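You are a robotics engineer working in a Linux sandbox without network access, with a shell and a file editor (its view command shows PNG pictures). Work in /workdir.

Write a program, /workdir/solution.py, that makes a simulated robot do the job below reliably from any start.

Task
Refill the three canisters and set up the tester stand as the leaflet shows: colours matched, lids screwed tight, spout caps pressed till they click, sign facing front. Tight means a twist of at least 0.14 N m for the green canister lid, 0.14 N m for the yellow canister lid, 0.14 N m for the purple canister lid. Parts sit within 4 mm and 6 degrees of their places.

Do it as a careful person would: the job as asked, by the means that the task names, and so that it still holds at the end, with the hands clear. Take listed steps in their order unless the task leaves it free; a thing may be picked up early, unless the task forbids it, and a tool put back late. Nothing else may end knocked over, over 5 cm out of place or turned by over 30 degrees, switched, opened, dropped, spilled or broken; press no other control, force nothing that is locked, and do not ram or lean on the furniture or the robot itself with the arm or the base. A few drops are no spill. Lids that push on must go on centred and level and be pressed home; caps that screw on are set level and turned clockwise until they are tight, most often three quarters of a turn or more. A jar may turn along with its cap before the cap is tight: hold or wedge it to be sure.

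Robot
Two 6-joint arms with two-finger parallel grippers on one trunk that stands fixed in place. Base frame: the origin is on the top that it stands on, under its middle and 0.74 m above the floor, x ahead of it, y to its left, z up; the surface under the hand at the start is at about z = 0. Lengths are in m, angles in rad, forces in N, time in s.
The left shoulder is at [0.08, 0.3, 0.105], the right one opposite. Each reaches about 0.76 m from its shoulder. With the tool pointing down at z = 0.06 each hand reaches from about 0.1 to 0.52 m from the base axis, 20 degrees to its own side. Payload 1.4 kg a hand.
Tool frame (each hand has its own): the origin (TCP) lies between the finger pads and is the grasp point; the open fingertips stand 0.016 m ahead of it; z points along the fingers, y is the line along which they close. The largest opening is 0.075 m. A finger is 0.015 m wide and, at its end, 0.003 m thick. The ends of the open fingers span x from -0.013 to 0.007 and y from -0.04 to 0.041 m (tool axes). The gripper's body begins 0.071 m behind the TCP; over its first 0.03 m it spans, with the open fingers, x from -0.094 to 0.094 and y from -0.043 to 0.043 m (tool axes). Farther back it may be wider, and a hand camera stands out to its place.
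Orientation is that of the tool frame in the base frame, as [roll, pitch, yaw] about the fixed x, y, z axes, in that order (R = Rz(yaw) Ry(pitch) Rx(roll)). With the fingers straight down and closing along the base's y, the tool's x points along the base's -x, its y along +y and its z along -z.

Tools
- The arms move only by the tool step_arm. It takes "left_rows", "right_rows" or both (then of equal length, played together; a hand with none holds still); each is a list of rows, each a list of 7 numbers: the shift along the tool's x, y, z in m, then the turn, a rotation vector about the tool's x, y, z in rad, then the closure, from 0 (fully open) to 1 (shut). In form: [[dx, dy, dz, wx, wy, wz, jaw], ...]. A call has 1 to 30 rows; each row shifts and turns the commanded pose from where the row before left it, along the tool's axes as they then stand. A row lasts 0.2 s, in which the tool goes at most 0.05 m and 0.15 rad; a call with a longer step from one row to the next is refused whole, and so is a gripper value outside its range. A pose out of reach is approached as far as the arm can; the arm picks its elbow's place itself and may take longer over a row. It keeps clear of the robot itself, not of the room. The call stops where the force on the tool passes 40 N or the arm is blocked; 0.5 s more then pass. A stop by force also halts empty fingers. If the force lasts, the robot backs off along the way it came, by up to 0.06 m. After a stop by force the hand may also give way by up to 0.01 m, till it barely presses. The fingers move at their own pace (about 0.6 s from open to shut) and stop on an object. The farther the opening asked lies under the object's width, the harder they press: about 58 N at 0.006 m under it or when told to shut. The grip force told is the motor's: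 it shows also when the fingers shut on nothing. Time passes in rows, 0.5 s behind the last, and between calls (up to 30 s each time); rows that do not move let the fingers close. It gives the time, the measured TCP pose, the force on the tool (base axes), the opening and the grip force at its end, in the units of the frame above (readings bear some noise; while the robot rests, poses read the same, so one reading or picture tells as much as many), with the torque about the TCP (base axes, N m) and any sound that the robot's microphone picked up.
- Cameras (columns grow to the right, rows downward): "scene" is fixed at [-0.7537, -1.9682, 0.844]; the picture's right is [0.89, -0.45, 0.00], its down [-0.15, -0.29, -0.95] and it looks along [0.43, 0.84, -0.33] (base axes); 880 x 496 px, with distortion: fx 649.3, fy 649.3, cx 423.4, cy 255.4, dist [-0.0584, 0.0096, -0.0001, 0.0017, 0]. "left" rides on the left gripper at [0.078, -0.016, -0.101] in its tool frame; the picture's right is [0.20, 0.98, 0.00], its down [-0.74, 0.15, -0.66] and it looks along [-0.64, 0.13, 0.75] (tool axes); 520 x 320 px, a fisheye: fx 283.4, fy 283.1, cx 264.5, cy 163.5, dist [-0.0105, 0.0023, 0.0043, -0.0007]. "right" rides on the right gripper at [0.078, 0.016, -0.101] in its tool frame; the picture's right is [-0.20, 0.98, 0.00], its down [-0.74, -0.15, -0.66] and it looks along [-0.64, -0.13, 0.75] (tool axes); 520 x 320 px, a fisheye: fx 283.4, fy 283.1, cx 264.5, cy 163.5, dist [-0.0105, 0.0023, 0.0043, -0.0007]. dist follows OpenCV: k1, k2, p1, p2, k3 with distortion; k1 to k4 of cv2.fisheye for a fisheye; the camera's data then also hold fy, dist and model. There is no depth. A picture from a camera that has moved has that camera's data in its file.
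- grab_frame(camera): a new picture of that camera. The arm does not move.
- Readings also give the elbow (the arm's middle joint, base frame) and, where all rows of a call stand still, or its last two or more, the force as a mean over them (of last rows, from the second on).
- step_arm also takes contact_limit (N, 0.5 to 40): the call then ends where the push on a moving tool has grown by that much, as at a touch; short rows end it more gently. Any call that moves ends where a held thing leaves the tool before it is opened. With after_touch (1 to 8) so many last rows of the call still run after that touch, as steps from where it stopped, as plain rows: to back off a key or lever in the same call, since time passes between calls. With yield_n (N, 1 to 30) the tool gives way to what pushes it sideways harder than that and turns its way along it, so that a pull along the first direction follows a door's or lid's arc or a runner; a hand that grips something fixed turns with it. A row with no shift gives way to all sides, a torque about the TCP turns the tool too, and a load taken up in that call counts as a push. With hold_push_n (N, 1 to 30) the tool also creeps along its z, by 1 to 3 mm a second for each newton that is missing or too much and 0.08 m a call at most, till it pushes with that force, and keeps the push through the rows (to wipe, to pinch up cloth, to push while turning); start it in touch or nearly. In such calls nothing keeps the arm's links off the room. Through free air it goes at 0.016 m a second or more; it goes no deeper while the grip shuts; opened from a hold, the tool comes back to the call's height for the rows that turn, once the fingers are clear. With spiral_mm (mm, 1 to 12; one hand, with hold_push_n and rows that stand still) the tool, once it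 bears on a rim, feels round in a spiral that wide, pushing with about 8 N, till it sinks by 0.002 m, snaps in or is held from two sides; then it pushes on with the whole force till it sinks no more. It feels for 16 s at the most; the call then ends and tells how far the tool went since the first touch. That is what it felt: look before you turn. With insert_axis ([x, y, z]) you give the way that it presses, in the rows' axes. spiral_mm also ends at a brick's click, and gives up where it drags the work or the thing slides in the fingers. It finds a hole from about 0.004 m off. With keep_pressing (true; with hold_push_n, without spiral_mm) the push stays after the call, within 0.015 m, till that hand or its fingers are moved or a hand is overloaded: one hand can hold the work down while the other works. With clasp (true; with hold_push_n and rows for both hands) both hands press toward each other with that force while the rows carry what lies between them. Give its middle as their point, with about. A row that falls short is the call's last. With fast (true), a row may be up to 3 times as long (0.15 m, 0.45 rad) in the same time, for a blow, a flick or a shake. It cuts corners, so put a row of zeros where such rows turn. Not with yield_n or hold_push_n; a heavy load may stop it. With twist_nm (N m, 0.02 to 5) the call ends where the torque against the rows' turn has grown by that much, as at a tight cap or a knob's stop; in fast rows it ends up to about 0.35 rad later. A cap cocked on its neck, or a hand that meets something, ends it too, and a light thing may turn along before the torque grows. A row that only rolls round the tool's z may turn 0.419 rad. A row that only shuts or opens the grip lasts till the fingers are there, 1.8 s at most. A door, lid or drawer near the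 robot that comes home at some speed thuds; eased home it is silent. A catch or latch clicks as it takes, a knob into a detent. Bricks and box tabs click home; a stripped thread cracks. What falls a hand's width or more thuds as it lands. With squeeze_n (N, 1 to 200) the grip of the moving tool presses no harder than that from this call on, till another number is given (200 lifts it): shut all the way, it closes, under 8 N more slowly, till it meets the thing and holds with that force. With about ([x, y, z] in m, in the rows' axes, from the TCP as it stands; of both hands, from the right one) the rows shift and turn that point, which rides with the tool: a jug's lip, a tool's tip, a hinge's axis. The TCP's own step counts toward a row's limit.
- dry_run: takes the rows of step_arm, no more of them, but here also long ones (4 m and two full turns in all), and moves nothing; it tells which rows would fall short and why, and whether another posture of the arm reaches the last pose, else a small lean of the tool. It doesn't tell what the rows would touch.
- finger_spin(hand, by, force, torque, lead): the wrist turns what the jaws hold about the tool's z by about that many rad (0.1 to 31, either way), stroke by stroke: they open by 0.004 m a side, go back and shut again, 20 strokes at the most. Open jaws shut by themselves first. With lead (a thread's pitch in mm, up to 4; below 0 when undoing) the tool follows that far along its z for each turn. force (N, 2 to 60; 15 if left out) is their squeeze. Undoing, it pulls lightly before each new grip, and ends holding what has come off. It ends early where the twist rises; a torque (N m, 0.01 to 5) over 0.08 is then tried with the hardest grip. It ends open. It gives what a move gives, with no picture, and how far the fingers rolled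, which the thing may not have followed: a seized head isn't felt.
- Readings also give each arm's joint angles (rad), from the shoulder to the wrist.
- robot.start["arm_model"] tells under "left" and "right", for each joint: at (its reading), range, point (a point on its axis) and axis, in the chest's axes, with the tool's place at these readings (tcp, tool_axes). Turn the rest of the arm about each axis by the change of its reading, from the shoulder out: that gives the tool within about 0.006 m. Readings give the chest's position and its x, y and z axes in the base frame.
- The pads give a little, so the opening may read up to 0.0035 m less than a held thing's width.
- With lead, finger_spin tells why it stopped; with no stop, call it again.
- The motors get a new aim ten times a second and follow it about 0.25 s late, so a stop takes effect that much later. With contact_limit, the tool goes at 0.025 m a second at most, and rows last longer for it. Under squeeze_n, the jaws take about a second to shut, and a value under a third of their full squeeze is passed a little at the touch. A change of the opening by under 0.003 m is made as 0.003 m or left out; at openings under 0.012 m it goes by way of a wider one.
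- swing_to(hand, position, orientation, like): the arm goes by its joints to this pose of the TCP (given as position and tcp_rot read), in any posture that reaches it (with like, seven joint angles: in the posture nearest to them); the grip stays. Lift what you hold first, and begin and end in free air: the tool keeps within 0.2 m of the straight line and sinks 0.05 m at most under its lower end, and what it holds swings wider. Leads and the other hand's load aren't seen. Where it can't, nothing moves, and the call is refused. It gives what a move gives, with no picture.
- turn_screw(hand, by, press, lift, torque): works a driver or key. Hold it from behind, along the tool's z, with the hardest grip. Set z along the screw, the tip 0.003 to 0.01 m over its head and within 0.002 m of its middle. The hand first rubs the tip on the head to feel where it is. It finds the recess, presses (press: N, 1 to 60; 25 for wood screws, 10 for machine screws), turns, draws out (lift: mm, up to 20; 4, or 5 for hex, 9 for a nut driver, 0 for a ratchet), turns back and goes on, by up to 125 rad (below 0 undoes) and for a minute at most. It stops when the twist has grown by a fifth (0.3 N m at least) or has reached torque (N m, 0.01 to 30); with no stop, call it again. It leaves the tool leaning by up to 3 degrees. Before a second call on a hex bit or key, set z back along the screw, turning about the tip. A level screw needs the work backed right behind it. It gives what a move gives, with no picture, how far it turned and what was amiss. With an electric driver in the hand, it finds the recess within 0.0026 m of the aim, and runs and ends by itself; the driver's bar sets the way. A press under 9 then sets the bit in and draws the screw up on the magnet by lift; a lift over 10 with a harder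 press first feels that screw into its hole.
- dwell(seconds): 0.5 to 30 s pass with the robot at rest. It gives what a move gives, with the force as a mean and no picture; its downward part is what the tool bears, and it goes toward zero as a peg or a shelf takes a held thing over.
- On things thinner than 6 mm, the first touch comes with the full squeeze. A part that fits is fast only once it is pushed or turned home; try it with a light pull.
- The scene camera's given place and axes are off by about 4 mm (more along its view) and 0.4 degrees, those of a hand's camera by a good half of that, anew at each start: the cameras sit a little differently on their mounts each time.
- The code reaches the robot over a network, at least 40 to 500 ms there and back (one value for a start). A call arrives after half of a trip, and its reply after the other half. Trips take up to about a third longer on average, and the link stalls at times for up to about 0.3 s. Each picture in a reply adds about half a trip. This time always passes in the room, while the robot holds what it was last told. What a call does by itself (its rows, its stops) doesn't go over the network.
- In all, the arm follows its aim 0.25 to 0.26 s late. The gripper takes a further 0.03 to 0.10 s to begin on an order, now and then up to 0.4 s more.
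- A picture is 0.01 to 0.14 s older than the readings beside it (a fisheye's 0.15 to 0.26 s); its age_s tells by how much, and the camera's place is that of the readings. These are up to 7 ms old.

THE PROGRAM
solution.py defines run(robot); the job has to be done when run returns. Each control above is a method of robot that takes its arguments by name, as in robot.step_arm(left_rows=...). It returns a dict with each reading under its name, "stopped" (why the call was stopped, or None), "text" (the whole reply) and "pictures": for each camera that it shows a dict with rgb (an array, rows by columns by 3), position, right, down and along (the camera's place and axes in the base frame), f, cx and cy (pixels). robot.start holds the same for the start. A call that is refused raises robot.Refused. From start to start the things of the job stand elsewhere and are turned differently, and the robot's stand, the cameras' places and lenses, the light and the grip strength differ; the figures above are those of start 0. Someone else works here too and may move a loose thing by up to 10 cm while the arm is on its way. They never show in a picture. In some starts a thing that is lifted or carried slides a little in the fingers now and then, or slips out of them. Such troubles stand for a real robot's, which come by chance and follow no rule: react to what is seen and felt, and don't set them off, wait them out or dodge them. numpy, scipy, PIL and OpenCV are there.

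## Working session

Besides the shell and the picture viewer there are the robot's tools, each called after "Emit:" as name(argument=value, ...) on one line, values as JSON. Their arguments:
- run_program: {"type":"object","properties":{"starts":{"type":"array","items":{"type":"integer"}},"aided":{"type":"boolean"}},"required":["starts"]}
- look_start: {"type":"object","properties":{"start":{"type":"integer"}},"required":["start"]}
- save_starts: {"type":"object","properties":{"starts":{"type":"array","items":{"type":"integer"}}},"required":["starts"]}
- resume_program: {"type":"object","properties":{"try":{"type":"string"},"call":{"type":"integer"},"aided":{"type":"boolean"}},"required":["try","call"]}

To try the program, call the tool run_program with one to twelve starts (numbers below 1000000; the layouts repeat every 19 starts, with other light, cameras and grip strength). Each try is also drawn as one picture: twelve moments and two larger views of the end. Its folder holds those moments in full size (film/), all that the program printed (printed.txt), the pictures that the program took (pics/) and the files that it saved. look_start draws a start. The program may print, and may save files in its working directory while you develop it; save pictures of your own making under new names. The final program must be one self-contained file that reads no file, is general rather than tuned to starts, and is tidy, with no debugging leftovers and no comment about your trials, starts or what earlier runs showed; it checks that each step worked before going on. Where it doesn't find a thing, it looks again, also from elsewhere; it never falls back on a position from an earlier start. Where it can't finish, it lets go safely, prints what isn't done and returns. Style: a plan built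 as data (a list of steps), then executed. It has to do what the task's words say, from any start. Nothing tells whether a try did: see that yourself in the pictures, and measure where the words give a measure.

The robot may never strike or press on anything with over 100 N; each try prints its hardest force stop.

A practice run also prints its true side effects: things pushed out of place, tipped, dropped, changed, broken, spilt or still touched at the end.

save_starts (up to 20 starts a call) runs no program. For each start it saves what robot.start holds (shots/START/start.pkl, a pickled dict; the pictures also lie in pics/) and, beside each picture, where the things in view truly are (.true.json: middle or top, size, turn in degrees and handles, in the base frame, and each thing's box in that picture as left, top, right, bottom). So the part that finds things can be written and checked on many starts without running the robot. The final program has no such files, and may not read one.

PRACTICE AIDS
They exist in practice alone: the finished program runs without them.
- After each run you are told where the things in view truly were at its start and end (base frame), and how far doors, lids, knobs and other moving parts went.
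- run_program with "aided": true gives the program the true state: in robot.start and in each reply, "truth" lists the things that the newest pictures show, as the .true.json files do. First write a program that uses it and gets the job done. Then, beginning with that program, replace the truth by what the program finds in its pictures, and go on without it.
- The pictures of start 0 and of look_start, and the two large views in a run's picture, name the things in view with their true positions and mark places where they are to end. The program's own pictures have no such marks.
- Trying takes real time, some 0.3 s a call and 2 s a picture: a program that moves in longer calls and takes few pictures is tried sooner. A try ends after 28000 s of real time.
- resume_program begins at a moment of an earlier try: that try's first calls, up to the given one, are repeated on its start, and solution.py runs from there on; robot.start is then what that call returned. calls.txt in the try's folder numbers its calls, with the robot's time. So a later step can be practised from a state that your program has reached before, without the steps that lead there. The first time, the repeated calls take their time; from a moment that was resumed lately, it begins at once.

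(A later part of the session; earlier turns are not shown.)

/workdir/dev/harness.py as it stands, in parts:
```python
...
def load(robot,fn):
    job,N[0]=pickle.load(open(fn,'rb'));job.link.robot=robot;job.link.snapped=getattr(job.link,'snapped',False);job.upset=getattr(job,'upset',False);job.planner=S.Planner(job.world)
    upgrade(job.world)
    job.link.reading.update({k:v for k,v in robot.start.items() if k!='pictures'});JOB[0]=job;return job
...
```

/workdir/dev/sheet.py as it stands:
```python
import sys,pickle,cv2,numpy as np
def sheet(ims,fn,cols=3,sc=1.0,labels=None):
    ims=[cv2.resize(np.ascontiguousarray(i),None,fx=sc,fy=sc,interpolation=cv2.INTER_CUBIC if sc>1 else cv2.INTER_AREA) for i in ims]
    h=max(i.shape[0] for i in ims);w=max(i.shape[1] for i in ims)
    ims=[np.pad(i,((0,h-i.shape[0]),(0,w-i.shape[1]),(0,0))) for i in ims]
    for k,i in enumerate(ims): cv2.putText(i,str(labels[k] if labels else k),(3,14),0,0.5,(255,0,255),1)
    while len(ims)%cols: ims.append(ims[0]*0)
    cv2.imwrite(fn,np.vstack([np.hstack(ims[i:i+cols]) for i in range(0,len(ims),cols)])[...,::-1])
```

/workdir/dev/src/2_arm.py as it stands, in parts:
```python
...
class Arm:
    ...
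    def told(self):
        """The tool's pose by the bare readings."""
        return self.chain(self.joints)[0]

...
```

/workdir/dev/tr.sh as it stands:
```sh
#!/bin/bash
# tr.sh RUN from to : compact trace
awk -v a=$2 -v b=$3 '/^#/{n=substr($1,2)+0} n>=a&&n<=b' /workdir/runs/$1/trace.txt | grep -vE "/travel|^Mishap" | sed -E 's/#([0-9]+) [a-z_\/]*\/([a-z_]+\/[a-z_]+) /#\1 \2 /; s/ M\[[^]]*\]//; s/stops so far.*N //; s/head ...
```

Emit:
run_program(starts=[29,31,32,33,34,35,36,37], aided=true)

```text
start 29: the program ran to its end; ended at 824 s after 542 calls; force stops 0; side effects: none; picture: runs/038_start29/film.png
truly, at the start (base frame, m): green wipes canister middle [0.398, 0.127, 0.05], turned -106.0 degrees; green banded wipes roll middle [0.394, -0.399, 0.051], turned 179.0 degrees; yellow wipes canister middle [0.499, 0.116, 0.05], turned -38.0 degrees; yellow banded wipes roll middle [0.45, -0.071, 0.051], turned -100.0 degrees; purple wipes canister middle [0.453, 0.026, 0.05], turned 2.0 degrees; purple banded wipes roll middle [0.12, -0.473, 0.051], turned -148.0 degrees; tester sign middle [0.18, -0.1, 0.028], turned -93.0 degrees; green canister lid middle [0.153, 0.118, 0.012], turned -120.0 degrees; green spout cap middle [0.227, -0.354, 0.007], turned -56.0 degrees; yellow canister lid middle [0.36, 0.035, 0.012], turned -108.0 degrees; yellow spout cap middle [0.318, -0.45, 0.007], turned 135.0 degrees; purple canister lid middle [0.298, 0.159, 0.012], turned -68.0 degrees; purple spout cap middle [0.402, -0.555, 0.007], turned -152.0 degrees; tester stand leaflet middle [0.625, -0.153, 0.133], turned -88.0 degrees; slotted block middle [0.18, -0.1, 0.008], turned -93.0 degrees
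truly, at the end (base frame, m): green wipes canister middle [0.336, -0.076, 0.056], turned 14.0 degrees; green banded wipes roll middle [0.337, -0.076, 0.061], turned 14.0 degrees; yellow wipes canister middle [0.335, -0.17, 0.056], turned 85.0 degrees; yellow banded wipes roll middle [0.335, -0.171, 0.061], turned 85.0 degrees; purple wipes canister middle [0.335, -0.266, 0.056], turned 136.0 degrees; purple banded wipes roll middle [0.335, -0.266, 0.061], turned 76.0 degrees; tester sign middle [0.27, -0.169, 0.029], turned -90.0 degrees; green canister lid middle [0.336, -0.076, 0.104], turned 30.0 degrees; green spout cap middle [0.336, -0.076, 0.117], turned 123.0 degrees; yellow canister lid middle [0.335, -0.17, 0.104], turned -123.0 degrees; yellow spout cap middle [0.335, -0.17, 0.117], turned -106.0 degrees; purple canister lid middle [0.335, -0.266, 0.104], turned 52.0 degrees; purple spout cap middle [0.335, -0.266, 0.117], turned -123.0 degrees
ok 542 []

start 31: the program ran to its end; ended at 1108 s after 436 calls; force stops 0; side effects: none; picture: runs/038_start31/film.png
truly, at the start (base frame, m): green wipes canister middle [0.514, 0.208, 0.05], turned -106.0 degrees; green banded wipes roll middle [0.426, -0.232, 0.051], turned -23.0 degrees; yellow wipes canister middle [0.482, 0.325, 0.05], turned -16.0 degrees; yellow banded wipes roll middle [0.504, -0.48, 0.051], turned -25.0 degrees; purple wipes canister middle [0.423, 0.177, 0.05], turned 20.0 degrees; purple banded wipes roll middle [0.09, -0.101, 0.051], turned 166.0 degrees; tester sign middle [0.19, -0.12, 0.028], turned -119.0 degrees; green canister lid middle [0.181, 0.33, 0.012], turned -179.0 degrees; green spout cap middle [0.318, -0.249, 0.007], turned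 -148.0 degrees; yellow canister lid middle [0.182, 0.134, 0.012], turned -55.0 degrees; yellow spout cap middle [0.183, -0.221, 0.007], turned 90.0 degrees; purple canister lid middle [0.321, 0.151, 0.012], turned -129.0 degrees; purple spout cap middle [0.128, -0.498, 0.007], turned -91.0 degrees; tester stand leaflet middle [0.571, -0.131, 0.133], turned -90.0 degrees; slotted block middle [0.19, -0.12, 0.008], turned -119.0 degrees; black end cap middle [0.315, -0.625, 0.009], turned -98.0 degrees
truly, at the end (base frame, m): green wipes canister middle [0.337, 0.024, 0.056], turned -137.0 degrees; green banded wipes roll middle [0.436, -0.07, 0.022], turned 96.0 degrees; yellow wipes canister middle [0.335, -0.069, 0.056], turned -63.0 degrees; yellow banded wipes roll middle [0.504, -0.48, 0.051], turned -25.0 degrees; purple wipes canister middle [0.336, -0.166, 0.056], turned -26.0 degrees; purple banded wipes roll middle [0.09, -0.101, 0.051], turned 166.0 degrees; tester sign middle [0.19, -0.12, 0.028], turned -119.0 degrees; green canister lid middle [0.181, 0.33, 0.012], turned -179.0 degrees; green spout cap middle [0.318, -0.249, 0.007], turned -148.0 degrees; yellow canister lid middle [0.182, 0.134, 0.012], turned -55.0 degrees; yellow spout cap middle [0.183, -0.221, 0.007], turned 90.0 degrees; purple canister lid middle [0.321, 0.151, 0.012], turned -129.0 degrees; purple spout cap middle [0.128, -0.498, 0.007], turned -91.0 degrees; black end cap middle [0.315, -0.625, 0.009], turned -98.0 degrees; orange label back middle [0.27, -0.725, 0.009], turned -87.0 degrees; blue label back middle [0.355, -0.725, 0.009], turned -86.0 degrees
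                    ^^^^^^^^^^^^^^^^^^^^^^^^^^^^^^^^^
RuntimeError: step failed
 436 ['101:the left arm cannot reach there', '116:l; the commanded pose is now the measured one', '222:the green roll is nowhere to be seen', '329:the green roll is nowhere to be seen', '436:the green roll is nowhere to be seen']

start 32: the program ran to its end; ended at 243 s after 176 calls; force stops 1, the hardest at 91 N; side effects: none; picture: runs/038_start32/film.png
truly, at the start (base frame, m): green wipes canister middle [0.462, 0.223, 0.05], turned -102.0 degrees; green banded wipes roll middle [0.438, -0.188, 0.051], turned 77.0 degrees; yellow wipes canister middle [0.523, 0.312, 0.05], turned -48.0 degrees; yellow banded wipes roll middle [0.444, -0.027, 0.051], turned 95.0 degrees; purple wipes canister middle [0.415, 0.126, 0.05], turned -91.0 degrees; purple banded wipes roll middle [0.163, -0.202, 0.051], turned -144.0 degrees; tester sign middle [0.163, -0.07, 0.028], turned -99.0 degrees; green canister lid middle [0.164, 0.283, 0.012], turned -77.0 degrees; green spout cap middle [0.265, -0.27, 0.007], turned -13.0 degrees; yellow canister lid middle [0.328, 0.153, 0.012], turned -8.0 degrees; yellow spout cap middle [0.395, -0.419, 0.007], turned 69.0 degrees; purple canister lid middle [0.183, 0.12, 0.012], turned -82.0 degrees; purple spout cap middle [0.249, -0.437, 0.007], turned 50.0 degrees; tester stand leaflet middle [0.606, -0.142, 0.133], turned -94.0 degrees; slotted block middle [0.163, -0.07, 0.008], turned -99.0 degrees; black end cap middle [0.315, -0.625, 0.009], turned -98.0 degrees
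truly, at the end (base frame, m): green wipes canister middle [0.336, 0.025, 0.056], turned -147.0 degrees; green banded wipes roll middle [0.438, -0.188, 0.051], turned 77.0 degrees; yellow wipes canister middle [0.337, -0.071, 0.056], turned -92.0 degrees; yellow banded wipes roll middle [0.444, -0.027, 0.051], turned 95.0 degrees; purple wipes canister middle [0.336, -0.165, 0.056], turned -134.0 degrees; purple banded wipes roll middle [0.146, -0.213, 0.051], turned -148.0 degrees; tester sign middle [0.163, -0.07, 0.028], turned -99.0 degrees; green canister lid middle [0.164, 0.283, 0.012], turned -77.0 degrees; green spout cap middle [0.265, -0.27, 0.007], turned -13.0 degrees; yellow canister lid middle [0.328, 0.153, 0.012], turned -8.0 degrees; yellow spout cap middle [0.395, -0.419, 0.007], turned 69.0 degrees; purple canister lid middle [0.183, 0.12, 0.012], turned -82.0 degrees; purple spout cap middle [0.249, -0.437, 0.007], turned 50.0 degrees
                    ^^^^^^^^^^^^^^^^^^^^^^^^^^^^^^^^^
RuntimeError: step failed
 176 ['114:the left arm cannot reach there', '119:the green roll is not where it was', '130:); the commanded pose is now the measured one', '153:the green roll is not where it was', '176:the green roll is not where it was']

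start 33: the program ran to its end; ended at 782 s after 655 calls; force stops 0; side effects: testers stopper yellow is still touched; picture: runs/038_start33/film.png
truly, at the start (base frame, m): green wipes canister middle [0.371, 0.333, 0.05], turned -87.0 degrees; green banded wipes roll middle [0.161, -0.31, 0.051], turned -163.0 degrees; yellow wipes canister middle [0.425, 0.418, 0.05], turned 154.0 degrees; yellow banded wipes roll middle [0.345, -0.289, 0.051], turned 80.0 degrees; purple wipes canister middle [0.42, 0.247, 0.05], turned -3.0 degrees; purple banded wipes roll middle [0.512, -0.256, 0.051], turned 73.0 degrees; tester sign middle [0.195, 0.106, 0.028], turned -91.0 degrees; green canister lid middle [0.246, 0.424, 0.012], turned -58.0 degrees; green spout cap middle [0.213, -0.119, 0.007], turned -92.0 degrees; yellow canister lid middle [0.268, 0.246, 0.012], turned -70.0 degrees; yellow spout cap middle [0.197, -0.238, 0.007], turned -9.0 degrees; purple canister lid middle [0.285, 0.335, 0.012], turned -90.0 degrees; purple spout cap middle [0.32, -0.38, 0.007], turned -5.0 degrees; tester stand leaflet middle [0.587, 0.115, 0.133], turned -84.0 degrees; black end cap middle [0.315, -0.525, 0.009], turned -98.0 degrees; slotted block middle [0.195, 0.106, 0.008], turned -91.0 degrees
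truly, at the end (base frame, m): green wipes canister middle [0.337, 0.125, 0.056], turned 49.0 degrees; yellow wipes canister middle [0.336, 0.03, 0.056], turned -84.0 degrees; purple wipes canister middle [0.335, -0.065, 0.056], turned 131.0 degrees; purple banded wipes roll middle [0.335, -0.064, 0.061], turned -78.0 degrees; tester sign middle [0.195, 0.106, 0.028], turned -91.0 degrees; green canister lid middle [0.337, 0.125, 0.104], turned -100.0 degrees; green spout cap middle [0.337, 0.125, 0.117], turned -79.0 degrees; yellow canister lid middle [0.336, 0.03, 0.104], turned -41.0 degrees; yellow spout cap middle [0.336, 0.029, 0.129], turned 66.0 degrees; purple canister lid middle [0.335, -0.065, 0.104], turned -119.0 degrees; purple spout cap middle [0.32, -0.38, 0.007], turned -5.0 degrees; slotted block middle [0.195, 0.106, 0.008], turned -91.0 degrees; tester stand leaflet middle [0.587, 0.115, 0.133], turned -84.0 degrees
                    ^^^^^^^^^^^^^^^^^^^^^^^^^^^^^^^^^
RuntimeError: step failed
 655 ['297:the yellow lid is not where it was', '539:the yellow cap does not go into its place', '578:the yellow cap does not go into its place', '617:the yellow cap does not go into its place', '655:the yellow cap does not go into its place']

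start 34: the program ran to its end; ended at 892 s after 645 calls; force stops 0; side effects: none; picture: runs/038_start34/film.png
truly, at the start (base frame, m): green wipes canister middle [0.511, 0.215, 0.05], turned -74.0 degrees; green banded wipes roll middle [0.159, -0.283, 0.051], turned -88.0 degrees; yellow wipes canister middle [0.509, 0.359, 0.05], turned -47.0 degrees; yellow banded wipes roll middle [0.471, -0.383, 0.051], turned -91.0 degrees; purple wipes canister middle [0.37, 0.203, 0.05], turned -25.0 degrees; purple banded wipes roll middle [0.192, -0.151, 0.051], turned 58.0 degrees; tester sign middle [0.171, 0.002, 0.028], turned -86.0 degrees; green canister lid middle [0.328, 0.426, 0.012], turned -64.0 degrees; green spout cap middle [0.241, -0.236, 0.007], turned -57.0 degrees; yellow canister lid middle [0.275, 0.196, 0.012], turned -83.0 degrees; yellow spout cap middle [0.387, -0.2, 0.007], turned 145.0 degrees; purple canister lid middle [0.399, 0.294, 0.012], turned -83.0 degrees; purple spout cap middle [0.374, -0.41, 0.007], turned -95.0 degrees; black end cap middle [0.315, -0.575, 0.009], turned -98.0 degrees; orange label back middle [0.27, -0.675, 0.009], turned -87.0 degrees; blue label back middle [0.355, -0.675, 0.009], turned -86.0 degrees
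truly, at the end (base frame, m): green wipes canister middle [0.336, 0.076, 0.056], turned 62.0 degrees; yellow wipes canister middle [0.336, -0.021, 0.056], turned 76.0 degrees; purple wipes canister middle [0.335, -0.115, 0.056], turned 71.0 degrees; tester sign middle [0.27, -0.02, 0.029], turned -90.0 degrees; green canister lid middle [0.336, 0.076, 0.104], turned 11.0 degrees; green spout cap middle [0.336, 0.076, 0.117], turned -117.0 degrees; yellow canister lid middle [0.336, -0.021, 0.104], turned -38.0 degrees; yellow spout cap middle [0.336, -0.021, 0.117], turned 175.0 degrees; purple canister lid middle [0.335, -0.115, 0.104], turned -16.0 degrees; purple spout cap middle [0.335, -0.115, 0.117], turned 26.0 degrees
ok 645 ['110:the left arm cannot reach there', '143:l; the commanded pose is now the measured one', '157:l; the commanded pose is now the measured one']

start 35: the program ran to its end; ended at 765 s after 565 calls; force stops 0; side effects: none; picture: runs/038_start35/film.png
truly, at the start (base frame, m): green wipes canister middle [0.475, 0.359, 0.05], turned -87.0 degrees; green banded wipes roll middle [0.165, -0.062, 0.051], turned -18.0 degrees; yellow wipes canister middle [0.41, 0.502, 0.05], turned -30.0 degrees; yellow banded wipes roll middle [0.114, 0.032, 0.051], turned -176.0 degrees; purple wipes canister middle [0.378, 0.325, 0.05], turned -22.0 degrees; purple banded wipes roll middle [0.313, -0.384, 0.051], turned 125.0 degrees; tester sign middle [0.19, 0.068, 0.028], turned -82.0 degrees; green canister lid middle [0.216, 0.469, 0.012], turned -96.0 degrees; green spout cap middle [0.36, -0.124, 0.007], turned -9.0 degrees; yellow canister lid middle [0.292, 0.302, 0.012], turned -102.0 degrees; yellow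 spout cap middle [0.235, -0.222, 0.007], turned -5.0 degrees; purple spout cap middle [0.359, -0.184, 0.007], turned -62.0 degrees; black end cap middle [0.315, -0.475, 0.009], turned -98.0 degrees; tester stand leaflet middle [0.571, 0.05, 0.133], turned -95.0 degrees; pink label back middle [0.44, -0.575, 0.009], turned -96.0 degrees; blue label back middle [0.355, -0.575, 0.009], turned -86.0 degrees
truly, at the end (base frame, m): green wipes canister middle [0.336, 0.176, 0.056], turned 22.0 degrees; yellow wipes canister middle [0.336, 0.081, 0.056], turned 31.0 degrees; purple wipes canister middle [0.336, -0.014, 0.056], turned 109.0 degrees; tester sign middle [0.27, 0.08, 0.029], turned -90.0 degrees; green canister lid middle [0.336, 0.176, 0.104], turned -49.0 degrees; green spout cap middle [0.336, 0.176, 0.117], turned -116.0 degrees; yellow canister lid middle [0.336, 0.081, 0.104], turned -85.0 degrees; yellow spout cap middle [0.336, 0.081, 0.117], turned -96.0 degrees; purple canister lid middle [0.336, -0.014, 0.104], turned 165.0 degrees; purple spout cap middle [0.336, -0.014, 0.117], turned -33.0 degrees; black end cap middle [0.315, -0.475, 0.009], turned -98.0 degrees
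ok 565 []

start 36: the program ran to its end; ended at 930 s after 602 calls; force stops 0; side effects: none; picture: runs/038_start36/film.png
truly, at the start (base frame, m): green wipes canister middle [0.51, 0.155, 0.05], turned -99.0 degrees; green banded wipes roll middle [0.086, -0.103, 0.051], turned -112.0 degrees; yellow wipes canister middle [0.389, 0.271, 0.05], turned -18.0 degrees; yellow banded wipes roll middle [0.523, -0.401, 0.051], turned 8.0 degrees; purple wipes canister middle [0.401, 0.157, 0.05], turned -18.0 degrees; purple banded wipes roll middle [0.455, -0.167, 0.051], turned -37.0 degrees; tester sign middle [0.183, -0.009, 0.028], turned -93.0 degrees; green canister lid middle [0.284, 0.321, 0.012], turned -81.0 degrees; green spout cap middle [0.22, -0.21, 0.007], turned -70.0 degrees; yellow canister lid middle [0.302, 0.128, 0.012], turned -83.0 degrees; yellow spout cap middle [0.398, -0.255, 0.007], turned 23.0 degrees; purple canister lid middle [0.276, 0.227, 0.012], turned -145.0 degrees; purple spout cap middle [0.194, -0.405, 0.007], turned -57.0 degrees; tester stand leaflet middle [0.62, -0.109, 0.133], turned -93.0 degrees; black end cap middle [0.315, -0.625, 0.009], turned -98.0 degrees; slotted block middle [0.183, -0.009, 0.008], turned -93.0 degrees
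truly, at the end (base frame, m): green wipes canister middle [0.336, 0.026, 0.056], turned 20.0 degrees; yellow wipes canister middle [0.337, -0.071, 0.056], turned 65.0 degrees; purple wipes canister middle [0.336, -0.166, 0.056], turned 88.0 degrees; purple banded wipes roll middle [0.337, -0.166, 0.061], turned 111.0 degrees; tester sign middle [0.271, -0.07, 0.029], turned -90.0 degrees; green canister lid middle [0.336, 0.026, 0.104], turned 83.0 degrees; green spout cap middle [0.336, 0.026, 0.117], turned -56.0 degrees; yellow canister lid middle [0.337, -0.071, 0.104], turned -49.0 degrees; yellow spout cap middle [0.337, -0.071, 0.117], turned 156.0 degrees; purple canister lid middle [0.336, -0.166, 0.104], turned -70.0 degrees; purple spout cap middle [0.336, -0.166, 0.117], turned -75.0 degrees
ok 602 ['102:the left arm cannot reach there', '327:the purple lid has slipped', '508:the purple cap has slipped']

start 37: the program ran to its end; ended at 780 s after 584 calls; force stops 0; side effects: none; picture: runs/038_start37/film.png
truly, at the start (base frame, m): green wipes canister middle [0.404, 0.44, 0.05], turned -96.0 degrees; green banded wipes roll middle [0.271, -0.239, 0.051], turned -6.0 degrees; yellow wipes canister middle [0.514, 0.537, 0.05], turned -68.0 degrees; yellow banded wipes roll middle [0.459, -0.138, 0.051], turned -140.0 degrees; purple wipes canister middle [0.388, 0.333, 0.05], turned -25.0 degrees; purple banded wipes roll middle [0.104, -0.08, 0.051], turned 108.0 degrees; tester sign middle [0.214, 0.056, 0.028], turned -98.0 degrees; green canister lid middle [0.243, 0.548, 0.012], turned -99.0 degrees; green spout cap middle [0.148, 0.005, 0.007], turned -54.0 degrees; yellow canister lid middle [0.175, 0.206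, 0.012], turned -56.0 degrees; yellow spout cap middle [0.213, -0.129, 0.007], turned 154.0 degrees; purple canister lid middle [0.288, 0.428, 0.012], turned -13.0 degrees; purple spout cap middle [0.269, -0.31, 0.007], turned -15.0 degrees; tester stand leaflet middle [0.582, 0.242, 0.133], turned -81.0 degrees; black end cap middle [0.315, -0.425, 0.009], turned -98.0 degrees; blue label back middle [0.355, -0.525, 0.009], turned -86.0 degrees
truly, at the end (base frame, m): green wipes canister middle [0.335, 0.225, 0.056], turned -47.0 degrees; yellow wipes canister middle [0.336, 0.13, 0.056], turned 97.0 degrees; purple wipes canister middle [0.337, 0.034, 0.056], turned 113.0 degrees; tester sign middle [0.269, 0.13, 0.029], turned -90.0 degrees; green canister lid middle [0.335, 0.225, 0.104], turned -125.0 degrees; green spout cap middle [0.335, 0.225, 0.117], turned 115.0 degrees; yellow canister lid middle [0.336, 0.13, 0.104], turned 96.0 degrees; yellow spout cap middle [0.336, 0.13, 0.117], turned -174.0 degrees; purple canister lid middle [0.337, 0.034, 0.104], turned 5.0 degrees; purple spout cap middle [0.337, 0.034, 0.117], turned 150.0 degrees; black end cap middle [0.315, -0.425, 0.009], turned -98.0 degrees; tester stand leaflet middle [0.582, 0.242, 0.133], turned -81.0 degrees; blue label back middle [0.355, -0.525, 0.009], turned -86.0 degrees; orange label back middle [0.27, -0.525, 0.009], turned -87.0 degrees
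ok 584 ['49:the green canister is not where it was', '53:the green canister is not where it was', '125:the left arm cannot reach there']
```

```bash
cd /workdir/dev; awk '/^#/{n=substr($1,2)+0} n>=108&&n<=176' ../runs/038_start32/trace.txt | cut -c1-230 | sed -E 's/ M\[[^]]*\]//'
```

```text
#108 look l d1.3/0.39 [ sta ycan pcan grol gcap ycap pcap] seat[-2.3 5. 28.4] tilt[ 0.6 -0.7] held[-1.7 0.4 4.6] true[0.333, -0.16, 0.087] tilt1
#109 down/insert/steer/move 1 l p[ 330.8 -157.9 114.5] F[ 6. -7. 2.] g51.2/15.7 
#110 down/insert/steer/move 1 l p[ 330. -158.5 113.2] F[ 1. -1. -0.] g51.2/15.6 
#111 e/put_down/insert/move 1 {'contact_limit': 10} l p[ 330.3 -160.  82. ] F[ 4. -5. 2.] g51.2/15.8 
#112 look l d3.9/0.06 [ sta ycan pcan grol gcap pcap] seat[-1.4 1.  1.7] tilt[-0.1 0. ] held[-1.7 0.4 4.5] true[0.335, -0.165, 0.056] tilt0
#113 ut_down/let_go/set_gap 1 l p[ 329.2 -158.2  84.8] F[ 3. -5. 1.] g67.3/0.0 
#114 look l d0.3/0.02 [ sta ycan pcan grol gcap pcap] seat[-1.5 1.8 1.5] tilt[-0.3 -0. ] true[0.335, -0.165, 0.056] tilt0
!! TROUBLE the left arm cannot reach there
Mishap: the left arm cannot reach there
#115 xecute/attempt/recover dwell {'seconds': 0.5} l p[ 329.2 -158.4  84.8] F[ 3. -3. 1.] g67.3/0.0 
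#115 xecute/attempt/recover dwell {'seconds': 0.5} r p[ 312.6 -322.  402.6] F[0. 0. 1.] g74.9/0.1 
#116 /attempt/recover/press 1 l p[ 329.4 -158.6 128.8] F[-3. 6. -3.] g67.3/0.1 
== place ['green roll'] after call 116 t=155
#117 pproach/go/park/travel 28 l p[ 326. -153.7 159.9] F[-0. 2. 0.] g67.3/0.1 left hand out of reach, approached as far as the arm can: row 2 (row 2: the arm can't take that pose from this posture; short by 
#118 ake/approach/go/travel 13 r p[ 391.6 -261.6 313.4] F[ 1. -2. 3.] g72.0/0.1 right hand out of reach, approached as far as the arm can: row 6 (row 6: the arm would meet the other arm; short by 0.023 m and 0
#119 look r d1.5/0.68 [] true[0.438, -0.188, 0.051] tilt0
!! TROUBLE the green roll is not where it was
Mishap: the green roll is not where it was
#120 xecute/attempt/recover dwell {'seconds': 0.5} l p[ 326.4 -152.2 156.4] F[-1. 2. -0.] g67.3/0.1 
#120 xecute/attempt/recover dwell {'seconds': 0.5} r p[ 391.4 -259.  313.9] F[ 0. -0. 1.] g72.0/0.0 
#121 ew_from/go/park/travel 30 l p[ 283.2 -172.4 131. ] F[ 0. -1. 1.] g67.3/0.1 left hand out of reach, approached as far as the arm can: row 2 (row 2: the arm can't take that pose from this posture; short by 0
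#122 ew_from/go/park/travel 9 l p[365.4 -45.6 192.7] F[ 3. -3. 2.] g67.3/0.0 
#123 nd/view_from/go/travel 21 r p[ 215.5 -256.7 468.8] F[ 1. -0. -2.] g72.0/0.1 right hand out of reach, approached as far as the arm can: row 9 (row 9: joint 4 at its end (1 is at the shoulder); short by 0.0
#124 look r d0.0/0.00 []
#125 ew_from/go/park/travel 24 l p[ 288.8 -152.7  87. ] F[ 1. 10. 12.] g68.1/3.4 left hand out of reach, approached as far as the arm can: row 6 (row 6: the arm can't take that pose from this posture; short b
#126 nd/view_from/go/travel 30 r p[ 216.7 -259.9 476.8] F[ 1. -0. 0.] g72.0/0.0 right hand out of reach, approached as far as the arm can: row 1 (row 1: joint 4 at its end (1 is at the shoulder); short by 0.02
#127 nd/view_from/go/travel 4 r p[ 239.1 -291.  460.6] F[-1. -2. 2.] g72.0/0.2 
#128 look r d0.0/0.00 []
#129 ew_from/go/park/travel 30 l p[ 280.6 -149.1  78.2] F[10. 18. 18.] g68.9/6.7 left hand out of reach, approached as far as the arm can: row 3 (row 3: the arm would meet the other arm; short by 0.042 m and 0
#130 ew_from/go/park/travel 9 l p[ 228.8 -173.  40.8] F[ 2. -4. 2.] g67.3/0.1 stops so far: 1, the hardest at 91 N stopped in row 1 (left hand): the force on the tool passed its limit at 91 N (the readings ar
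!! TROUBLE the left arm was stopped in row 1 (left hand): the force on the tool passed its limit at 91 N (the readings are from after the stop); the commanded pose is now the measured one
Mishap: the left arm was stopped in row 1 (left hand): the force on the tool passed its limit at 91 N (the readings are from after the stop); the commanded pose is now the measured one
#131 xecute/attempt/recover dwell {'seconds': 0.5} l p[ 229.9 -172.7  41.7] F[ 1. -4. 0.] g67.3/0.1 stops so far: 1, the hardest at 91 N
#131 xecute/attempt/recover dwell {'seconds': 0.5} r p[ 241.6 -291.8 462.2] F[ 1. 0. -1.] g72.0/0.0 stops so far: 1, the hardest at 91 N
#132 ew_from/go/park/travel 30 l p[329.2 310.6 395.9] F[ 1. -1. 4.] g67.3/0.0 stops so far: 1, the hardest at 91 N
#133 ew_from/go/park/travel 2 l p[306. 335.1 403.1] F[0. 1. 2.] g67.3/0.1 stops so far: 1, the hardest at 91 N
#134 nd/view_from/go/travel 22 r p[ 222.3 -288.9 478.6] F[0. 0. 2.] g72.0/0.1 right hand out of reach, approached as far as the arm can: row 4 (row 4: joint 4 at its end (1 is at the shoulder); short by 0.004 m
#135 look r d0.0/0.00 []
#136 nd/view_from/go/travel 30 r p[ 221. -287.2 479.8] F[-1. 0. 1.] g72.0/0.1 right hand out of reach, approached as far as the arm can: row 1 (row 1: the arm can't take that pose from this posture; short by 0.
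#137 nd/view_from/go/travel 1 r p[ 230.2 -287.9 479.4] F[-1. -0. 0.] g72.0/0.1 stops so far: 1, the hardest at 91 N
#138 look r d0.0/0.00 []
#139 nd/view_from/go/travel 30 r p[ 223.6 -286.2 483.1] F[-1. 0. 3.] g72.0/0.2 right hand out of reach, approached as far as the arm can: row 2 (row 2: the arm can't take that pose from this posture; short by 
#140 look r d0.0/0.00 []
#141 nd/view_from/go/travel 18 r p[ 225.3 -267.7 623.4] F[-0. 1. 2.] g72.0/0.0 right hand out of reach, approached as far as the arm can: row 10 (row 10: the arm can't take that pose from this posture; short
#142 look r d0.0/0.00 []
#143 nd/view_from/go/travel 30 r p[ -20.3 -299.6 655.5] F[-1. -0. 2.] g72.0/0.0 right hand out of reach, approached as far as the arm can: row 9 (row 9: joint 4, 6 at its end (1 is at the shoulder); short by 0.0
#144 nd/view_from/go/travel 1 r p[ -17. -293.9 649.9] F[-0. -0. -2.] g72.0/0.1 right hand out of reach, approached as far as the arm can: row 1 (row 1: joint 6 at its end (1 is at the shoulder); short by 0.01 m
#145 look r d0.0/0.00 []
#146 ew_from/go/park/travel 30 r p[ -27.2 -314.1 639.4] F[-1. -0. 3.] g72.0/0.0 right hand out of reach, approached as far as the arm can: row 2 (row 2: joint 6 at its end (1 is at the shoulder); short by 0.0
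#147 ew_from/go/park/travel 3 r p[ -22.2 -309.2 688.6] F[-0. -2. 2.] g72.0/0.0 stops so far: 1, the hardest at 91 N
#148 nd/view_from/go/travel 23 l p[244.2 88.8 354.1] F[ 1. 1. -0.] g67.3/0.1 stops so far: 1, the hardest at 91 N
#149 look l d3.2/1.27 [ sta glid ylid plid gcan ycan pcan yrol rsig grol prol] true[0.438, -0.188, 0.051] tilt0
#150 pproach/go/park/travel 23 l p[305.2 331.4 401.9] F[ 1. -2. 0.] g67.3/0.0 stops so far: 1, the hardest at 91 N
#151 ake/approach/go/travel 30 r p[ -65.8 -332.3 651.9] F[-1. 1. -3.] g72.0/0.0 right hand out of reach, approached as far as the arm can: row 3 (row 3: the arm can't take that pose from this posture; short by 
#152 ake/approach/go/travel 2 r p[ -58.7 -323.3 659.1] F[ 0. 0. -0.] g72.0/0.0 right hand out of reach, approached as far as the arm can: row 1 (row 1: the arm can't take that pose from this posture; short by
#153 look r d0.0/0.00 [] true[0.438, -0.188, 0.051] tilt0
!! TROUBLE the green roll is not where it was
Mishap: the green roll is not where it was
#154 xecute/attempt/recover dwell {'seconds': 0.5} l p[305. 331.9 403. ] F[ 1. -2. -0.] g67.3/0.0 stops so far: 1, the hardest at 91 N
#154 xecute/attempt/recover dwell {'seconds': 0.5} r p[ -58.7 -323.3 659.1] F[ 0. -1. -1.] g72.0/0.0 stops so far: 1, the hardest at 91 N
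#155 nd/view_from/go/travel 30 r p[ -59.3 -335.8 650.4] F[-1. 3. 1.] g72.0/0.0 right hand out of reach, approached as far as the arm can: row 1 (row 1: the arm can't take that pose from this posture; short by 
#156 nd/view_from/go/travel 23 r p[ -54. -333.1 652.5] F[ 0. -1. 0.] g72.0/0.1 right hand out of reach, approached as far as the arm can: row 2 (row 2: the arm can't take that pose from this posture; short by
#157 look r d0.0/0.00 []
#158 nd/view_from/go/travel 30 r p[ -50.4 -332.3 652.6] F[ 1. 0. -1.] g72.0/0.0 right hand out of reach, approached as far as the arm can: row 1 (row 1: the arm can't take that pose from this posture; short b
#159 nd/view_from/go/travel 30 r p[ -41.6 -326.5 662.2] F[ 0. -1. -1.] g72.0/0.1 right hand out of reach, approached as far as the arm can: row 3 (row 3: the arm can't take that pose from this posture; short
#160 nd/view_from/go/travel 14 r p[-150.5 -284.  695.5] F[ 1. 1. -5.] g72.0/0.1 stops so far: 1, the hardest at 91 N
#161 look r d0.0/0.00 []
#162 nd/view_from/go/travel 30 r p[-131.2 -308.5 704.3] F[-0. 0. -2.] g72.0/0.0 right hand out of reach, approached as far as the arm can: row 2 (row 2: the arm is stretched; short by 0.019 m and 0.087 rad) sto
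#163 nd/view_from/go/travel 15 r p[-117.8 -306.3 709.9] F[-0. 1. -1.] g72.0/0.1 right hand out of reach, approached as far as the arm can: row 2 (row 2: the arm is stretched; short by 0.016 m and 0.07 rad) st
#164 look r d0.0/0.00 []
#165 nd/view_from/go/travel 30 r p[-259.7 -489.6 559.2] F[ 1. 0. -3.] g72.0/0.1 right hand out of reach, approached as far as the arm can: row 10 (row 10: joint 5 at its end (1 is at the shoulder); short by 0.
#166 nd/view_from/go/travel 3 r p[-251.5 -456.5 591.7] F[0. 0. 1.] g72.0/0.0 right hand out of reach, approached as far as the arm can: row 1 (row 1: the arm is stretched; short by 0.009 m and 0.035 rad) stops 
#167 look r d0.0/0.00 []
#168 nd/view_from/go/travel 30 r p[-254.3 -459.8 588. ] F[-2. -0. 2.] g72.0/0.0 right hand out of reach, approached as far as the arm can: row 1 (row 1: the arm is stretched; short by 0.035 m and 0.14 rad) sto
#169 nd/view_from/go/travel 20 r p[-253.4 -456.8 586.1] F[-1. -2. 3.] g72.0/0.0 right hand out of reach, approached as far as the arm can: row 1 (row 1: the arm is stretched; short by 0.03 m and 0.122 rad) sto
#170 look r d0.0/0.00 []
#171 nd/view_from/go/travel 23 l p[245.1 87.2 356.6] F[-0. 0. -0.] g67.3/0.0 stops so far: 1, the hardest at 91 N
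#172 look l d0.4/0.17 [ sta glid ylid plid gcan ycan pcan yrol prol rsig grol] true[0.438, -0.188, 0.051] tilt0
#173 pproach/go/park/travel 23 l p[305.5 328.6 402.7] F[ 1. -2. -2.] g67.3/0.0 stops so far: 1, the hardest at 91 N
#174 ake/approach/go/travel 30 r p[ -65.7 -871.1 501.5] F[ 1. 1. -2.] g72.0/0.0 right hand out of reach, approached as far as the arm can: row 18 (row 18: the arm can't take that pose from this posture; short by
#175 ake/approach/go/travel 26 r p[ -66.9 -871.5 500.9] F[ 0. 1. -2.] g72.0/0.0 right hand out of reach, approached as far as the arm can: row 1 (row 1: the arm can't take that pose from this posture; short b
#176 look r d0.0/0.00 [] true[0.438, -0.188, 0.051] tilt0
!! TROUBLE the green roll is not where it was
Mishap: the green roll is not where it was
cent call last):
  File "/workdir/dev/harness.py", line 77, in run
    try: f(robot);msg='ok'
         ~^^^^^^^
  File "/workdir/dev/harness.py", line 73, in full
    job=new(robot);job.attempt(S.Job.survey);job.execute(S.PLAN);save(job)
                                             ~~~~~~~~~~~^^^^^^^^
  File "/workdir/dev/sol.py", line 1480, in execute
    if colour in given_up or not self.attempt(action, part):
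                                 ~~~~~~~~~~~~^^^^^^^^^^^^^^
  File "/workdir/dev/harness.py", line 66, in attempt
    if not ok and STOP[0]: save(self);raise RuntimeError('step failed')
                                      ^^^^^^^^^^^^^^^^^^^^^^^^^^^^^^^^^
RuntimeError: step failed
```

View /workdir/runs/038_start32/film.png

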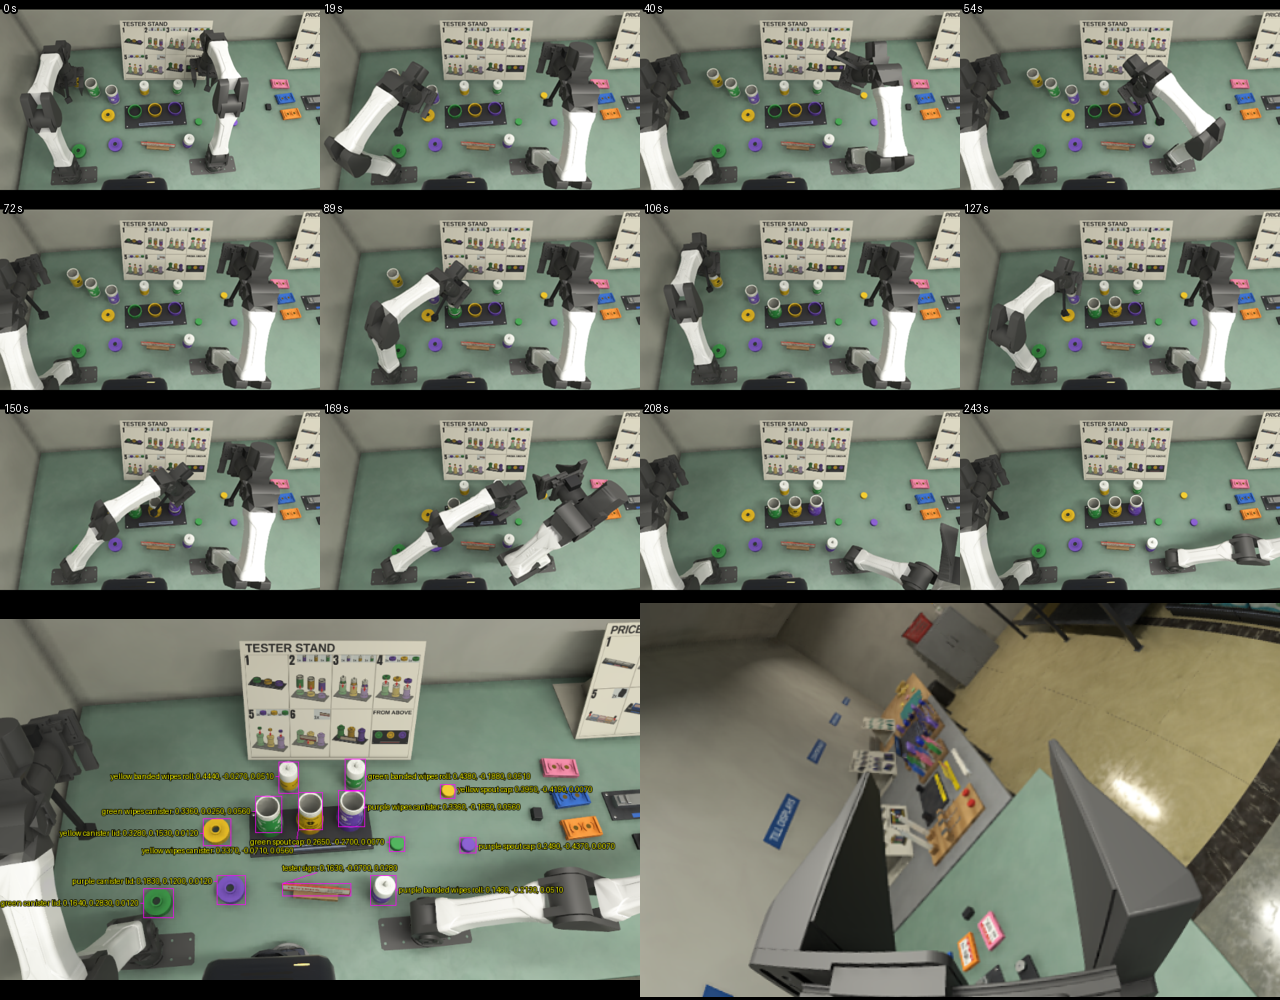

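```bash
cd /workdir/dev; python - <<'E'
from dbg import *
L=pickle.load(open('/workdir/runs/038_start32/log.pkl','rb'))
for l in L:
    if l[0] in (107,111,113,116,117,118,121,122):
        r=l[3];print(l[0],r.get('left_joint angles'),r.get('left_position'),r.get('left_tcp_rot'));print('   ',[x[:900] for x in r['text'].split('\n') if 'reach' in x])
        if l[0]==117: print(np.round(l[2]['left_rows'][:6],3))
j=pickle.load(open('/workdir/runs/038_start32/ck0116.pkl','rb'))[0]
a=j.arms[0];print(a.limits.T,a.errors[:6].round(3), a.joints)
print(a.aim.round(3),a.told.round(3))
E
grep -l "out of reach" ../runs/*/trace.txt; grep -c "out of reach" ../runs/0{26,38}*/trace.txt
```

```text
107 [1.007, 0.853, 0.0, 0.67, 1.162, 1.503, -0.066] [0.3347, -0.1499, 0.1157] [-3.105, 0.461, 2.061]
    []
111 [1.012, 0.808, 0.0, 0.878, 0.981, 1.506, -0.068] [0.3356, -0.1551, 0.0856] [-3.112, 0.478, 2.054]
    []
113 [1.012, 0.808, 0.0, 0.88, 0.981, 1.506, -0.068] [0.3353, -0.1548, 0.0851] [-3.112, 0.477, 2.054]
    []
116 [1.011, 0.944, 0.0, 0.445, 1.292, 1.506, -0.068] [0.336, -0.1544, 0.1289] [-3.11, 0.464, 2.056]
    []
117 [1.011, 0.965, 0.0, 0.276, 1.403, 1.506, -0.068] [0.3326, -0.1488, 0.1593] [-3.114, 0.499, 2.054]
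    ["left hand out of reach, approached as far as the arm can: row 2 (row 2: the arm can't take that pose from this posture; short by 0.01 m and 0.017 rad)"]
[[-0.006 -0.    -0.022 -0.004 -0.015  0.     0.107]
 [-0.004 -0.    -0.018 -0.004 -0.027  0.002  0.107]
 [-0.003 -0.    -0.018 -0.004 -0.027  0.002  0.107]
 [-0.003 -0.    -0.018 -0.004 -0.027  0.002  0.107]
 [-0.002 -0.    -0.018 -0.004 -0.027  0.001  0.107]
 [ 0.     0.023 -0.017 -0.032 -0.024 -0.041  0.107]]
118 [1.009, 0.972, 0.0, 0.276, 1.41, 1.506, -0.068] [0.3327, -0.1477, 0.1555] [-3.112, 0.487, 2.056]
    ['right hand out of reach, approached as far as the arm can: row 6 (row 6: the arm would meet the other arm; short by 0.023 m and 0.052 rad)']
121 [1.087, 1.005, 0.0, 0.302, 1.417, 1.461, -0.08] [0.2892, -0.1677, 0.1316] [-3.068, 0.424, 1.965]
    ["left hand out of reach, approached as far as the arm can: row 2 (row 2: the arm can't take that pose from this posture; short by 0.034 m and 0.087 rad)"]
122 [0.911, 0.41, 0.0, 1.14, 1.009, 1.803, 0.012] [0.373, -0.0421, 0.1904] [2.918, 0.585, 2.244]
    []
[[-2.5831 -1.5359  0.0349 -1.5359  0.0349 -2.0595]
 [ 3.0194  2.0595  3.0543  1.5359  3.1067  2.0595]] [ 0.001  0.002  0.008 -0.026  0.037  0.039] [ 1.011  0.944  0.445  1.292  1.506 -0.068]
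[[-0.412  0.892  0.186  0.335]
 [ 0.787  0.451 -0.42  -0.155]
 [-0.458 -0.027 -0.888  0.124]
 [ 0.     0.     0.     1.   ]] [[-0.416  0.891  0.181  0.336]
 [ 0.792  0.453 -0.41  -0.155]
 [-0.447 -0.028 -0.894  0.128]
 [ 0.     0.     0.     1.   ]]
../runs/025_start8/trace.txt
../runs/038_start32/trace.txt
../runs/026_start19/trace.txt:0
../runs/026_start21/trace.txt:0
../runs/026_start23/trace.txt:0
../runs/026_start26/trace.txt:0
../runs/026_start27/trace.txt:0
../runs/026_start30/trace.txt:0
../runs/038_start29/trace.txt:0
../runs/038_start31/trace.txt:0
../runs/038_start32/trace.txt:28
../runs/038_start33/trace.txt:0
../runs/038_start34/trace.txt:0
../runs/038_start35/trace.txt:0
../runs/038_start36/trace.txt:0
../runs/038_start37/trace.txt:0
```

```bash
cd /workdir/dev; ./tr.sh 038_start33 486 548 200
```

```text
#486 steer/move 1 l p[334.8 121.2 148.4] F[-1. 1. 0.] g0.0/0.0 
#487 look l d0.5/0.08 [ sta glid ylid plid] seat[0. 0. 1.] tilt[ 0. -0.] true[0.337, 0.125, 0.118] tilt0
#488 steer/move 1 l p[336.7 120.5 143.9] F[ 4. -3. 2.] g0.0/0.1 
#489 steer/move 1 l p[336. 120.5 142.9] F[1. 0. 1.] g0.0/0.0 
#490 press/press 1 l p[335.9 121.3 140.5] F[-0. 0. 5.] g0.0/0.0 
#491 press/press 1 l p[336.2 121.4 139.1] F[ 2. -1. 14.] g0.0/0.0 
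#492 press/press 1 l p[336. 122.7 137.5] F[-1. -1. 21.] g0.0/0.2 heard: snap
#493 press/press 2 l p[334.8 121.9 155.6] F[-1. 2. -3.] g0.0/0.1 
== place ['yellow cap'] after call 493 t=656
#496 look r d3.1/0.67 [ sta plid pcan ycap] true[0.197, -0.238, 0.007] tilt0
#497 approach/move 2 r p[ 184.5 -235.6  21.9] F[-1. 0. 2.] g55.1/0.1 
#498 steer/move 1 r p[ 183. -237.5  17.5] F[-0. 0. 2.] g55.1/0.1 
#499 look r d0.5/0.19 [ sta ycap] true[0.197, -0.238, 0.007] tilt0
#500 grip/set_gap 1 {'squeeze_n': 14} r p[ 183.5 -237.8  17.2] F[ 0. -1. 2.] g32.3/15.0 
#501 take/move 1 r p[ 181.3 -238.7  50.1] F[ 1. -1. -2.] g32.3/15.0 
#502 look r d1.7/0.48 [ sta ycap] held[-0.9 -0.1 7.5] true[0.194, -0.241, 0.04] tilt1
#504 look r d2.4/0.41 [ sta glid ylid plid ycap rsig] seat[ 3.2 2.7 25.8] tilt[ 0.1 -1.1] held[-0.9 -0.1 7.5] true[0.341, 0.029, 0.14] tilt0
#505 steer/move 1 r p[330.6 24.9 144.7] F[-1. -2. 1.] g32.3/14.8 
#506 steer/move 1 r p[326.9 24.6 135.3] F[1. 1. 2.] g32.3/14.5 
#507 look r d1.3/0.17 [ sta glid ylid plid ycap rsig] seat[ 0.8 -1.6 7. ] tilt[-0.3 0.6] held[-0.9 -0.2 7.5] true[0.336, 0.03, 0.123] tilt2
#508 steer/move 1 r p[327.5 24.8 133.9] F[-0. -2. -2.] g32.3/15.2 
#509 steer/move 1 r p[327.2 25.3 133.9] F[ 0. -1. -2.] g32.3/14.3 
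#510 insert/move 1 {'contact_limit': 10} r p[329.5 28.3 132.8] F[2. 2. 6.] g32.3/14.5 
#511 look r d0.2/0.12 [ sta glid ylid plid ycap rsig] seat[-2.  2.3 5.8] tilt[ 0.4 -0.7] held[-0.9 -0.2 7.5] true[0.338, 0.034, 0.122] tilt0
#512 insert/press 1 r p[329.4 26.7 146.1] F[-3. -4. -3.] g32.3/14.1 
#513 look r d2.4/0.35 [ sta glid ylid plid ycap rsig] seat[-1.4 1.3 16.5] tilt[0.1 0. ] held[-0.8 -0.2 7.4] true[0.337, 0.033, 0.136] tilt0
#514 steer/move 1 r p[328.6 26.7 140.8] F[0. 0. 2.] g32.3/15.0 
#515 steer/move 1 r p[328.4 26.9 140.8] F[2. 2. 3.] g32.3/14.6 
#516 look r d1.5/0.33 [ sta glid ylid plid ycap rsig] seat[-1.6 1.1 16.3] tilt[ 0.2 -0. ] held[-0.7 -0.2 7.3] true[0.337, 0.033, 0.133] tilt1
#517 steer/move 1 r p[327.3 25. 133.3] F[4. 4. 2.] g32.3/14.8 
#518 steer/move 1 r p[329.4 25.2 132.8] F[2. 4. 2.] g32.3/14.7 
#519 insert/move 1 {'contact_limit': 10} r p[328.4 25.3 130.7] F[3. 4. 4.] g32.3/14.6 
#520 look r d0.7/0.04 [ sta glid ylid plid ycap rsig] seat[ 0.3 -0.  4.6] tilt[ 0.2 -1.1] held[-0.9 -0.3 7.4] true[0.337, 0.031, 0.121] tilt0
#521 insert/press 1 r p[330.7 26. 147. ] F[-4. -5. -3.] g32.3/14.6 
#522 look r d2.0/0.18 [ sta glid ylid plid ycap rsig] seat[-0.6 2.2 18.6] tilt[-0. -0.5] held[-0.8 -0.2 7.3] true[0.338, 0.033, 0.137] tilt0
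#523 steer/move 1 r p[327.5 26.2 142. ] F[1. 2. 2.] g32.3/14.7 
#524 steer/move 1 r p[327.9 25.3 140.7] F[ 0. -0. 1.] g32.3/14.3 
#525 look r d0.9/0.17 [ sta glid ylid plid ycap rsig] seat[-0.2 -0.4 15.3] tilt[-0.1 0.1] held[-0.8 -0.2 7.3] true[0.336, 0.031, 0.132] tilt1
#526 steer/move 1 r p[327.6 25.6 135.8] F[2. 2. 1.] g32.3/14.9 
#527 steer/move 1 r p[327.9 26.6 133.1] F[1. 2. 2.] g32.3/14.4 
#528 insert/move 1 {'contact_limit': 10} r p[328.3 25.5 130.4] F[1. 3. 4.] g32.3/15.1 
#529 look r d0.8/0.10 [ sta glid ylid plid ycap rsig] seat[-0.1 0.1 4.6] tilt[-0. -0.6] held[-0.9 -0.2 7.4] true[0.337, 0.031, 0.121] tilt1
#530 insert/press 1 r p[327.8 25.5 148. ] F[-4. -6. -3.] g32.3/14.9 
#531 look r d0.3/0.15 [ sta glid ylid plid ycap rsig] seat[-0.1 0.1 22. ] tilt[-0.4 -0. ] held[-0.9 -0.2 7.3] true[0.337, 0.031, 0.139] tilt1
#532 steer/move 1 r p[329.2 26.5 143.3] F[2. 3. 3.] g32.3/14.1 
#533 steer/move 1 r p[328.2 25.1 134.6] F[1. 2. 1.] g32.3/14.4 
#534 look r d0.5/0.17 [ sta glid ylid plid ycap rsig] seat[ 0.8 -0.7 7.4] tilt[-0.4 0.7] held[-0.9 -0.2 7.3] true[0.337, 0.03, 0.124] tilt2
#535 steer/move 1 r p[328.8 25.3 132.3] F[-1. -1. -1.] g32.3/14.7 
#536 steer/move 1 r p[328.9 25.9 134.8] F[0. 0. 0.] g32.3/15.0 
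#537 insert/move 1 {'contact_limit': 10} r p[327.3 25.9 131.7] F[3. 5. 5.] g32.3/14.8 
#538 look r d0.7/0.13 [ sta glid ylid plid ycap rsig] seat[-0.3 0.2 5. ] tilt[ 0.3 -0.6] held[-1. -0.2 7.4] true[0.337, 0.031, 0.121] tilt0
#539 insert/press 1 r p[328.8 24.5 149.3] F[-2. -2. -2.] g32.3/14.9 
!! TROUBLE the yellow cap does not go into its place
#540 attempt/recover dwell {'seconds': 0.5} l p[312.8 323.2 401.3] F[ 1. -0. -1.] g0.0/0.0 
#540 attempt/recover dwell {'seconds': 0.5} r p[329.1 25. 149.9] F[-3. -2. -2.] g32.3/14.3 
#541 recover/set_gap 1 l p[312.7 323.7 401.7] F[-1. -0. -1.] g74.9/0.0 
#542 recover/press 2 r p[329.7 27.1 212.1] F[-1. 1. -0.] g32.3/14.7 
#544 look r d0.6/0.12 [ sta glid ylid plid ycap rsig] seat[ 0.4 0.1 17. ] tilt[-0.1 0.9] held[-0.8 -0.2 7.2] true[0.337, 0.031, 0.133] tilt2
#545 steer/move 1 r p[327.8 26.5 138.9] F[4. 4. 2.] g32.3/14.9 
#546 steer/move 1 r p[328.9 25.7 138.8] F[3. 3. 1.] g32.3/15.0 
#547 look r d0.6/0.16 [ sta glid ylid plid ycap rsig] seat[ 0.6 0.6 11.6] tilt[-0.1 0.3] held[-0.8 -0.2 7.3] true[0.338, 0.031, 0.128] tilt1
#548 steer/move 1 r p[328.4 25.9 138.2] F[2. 3. 3.] g32.3/14.7 
```

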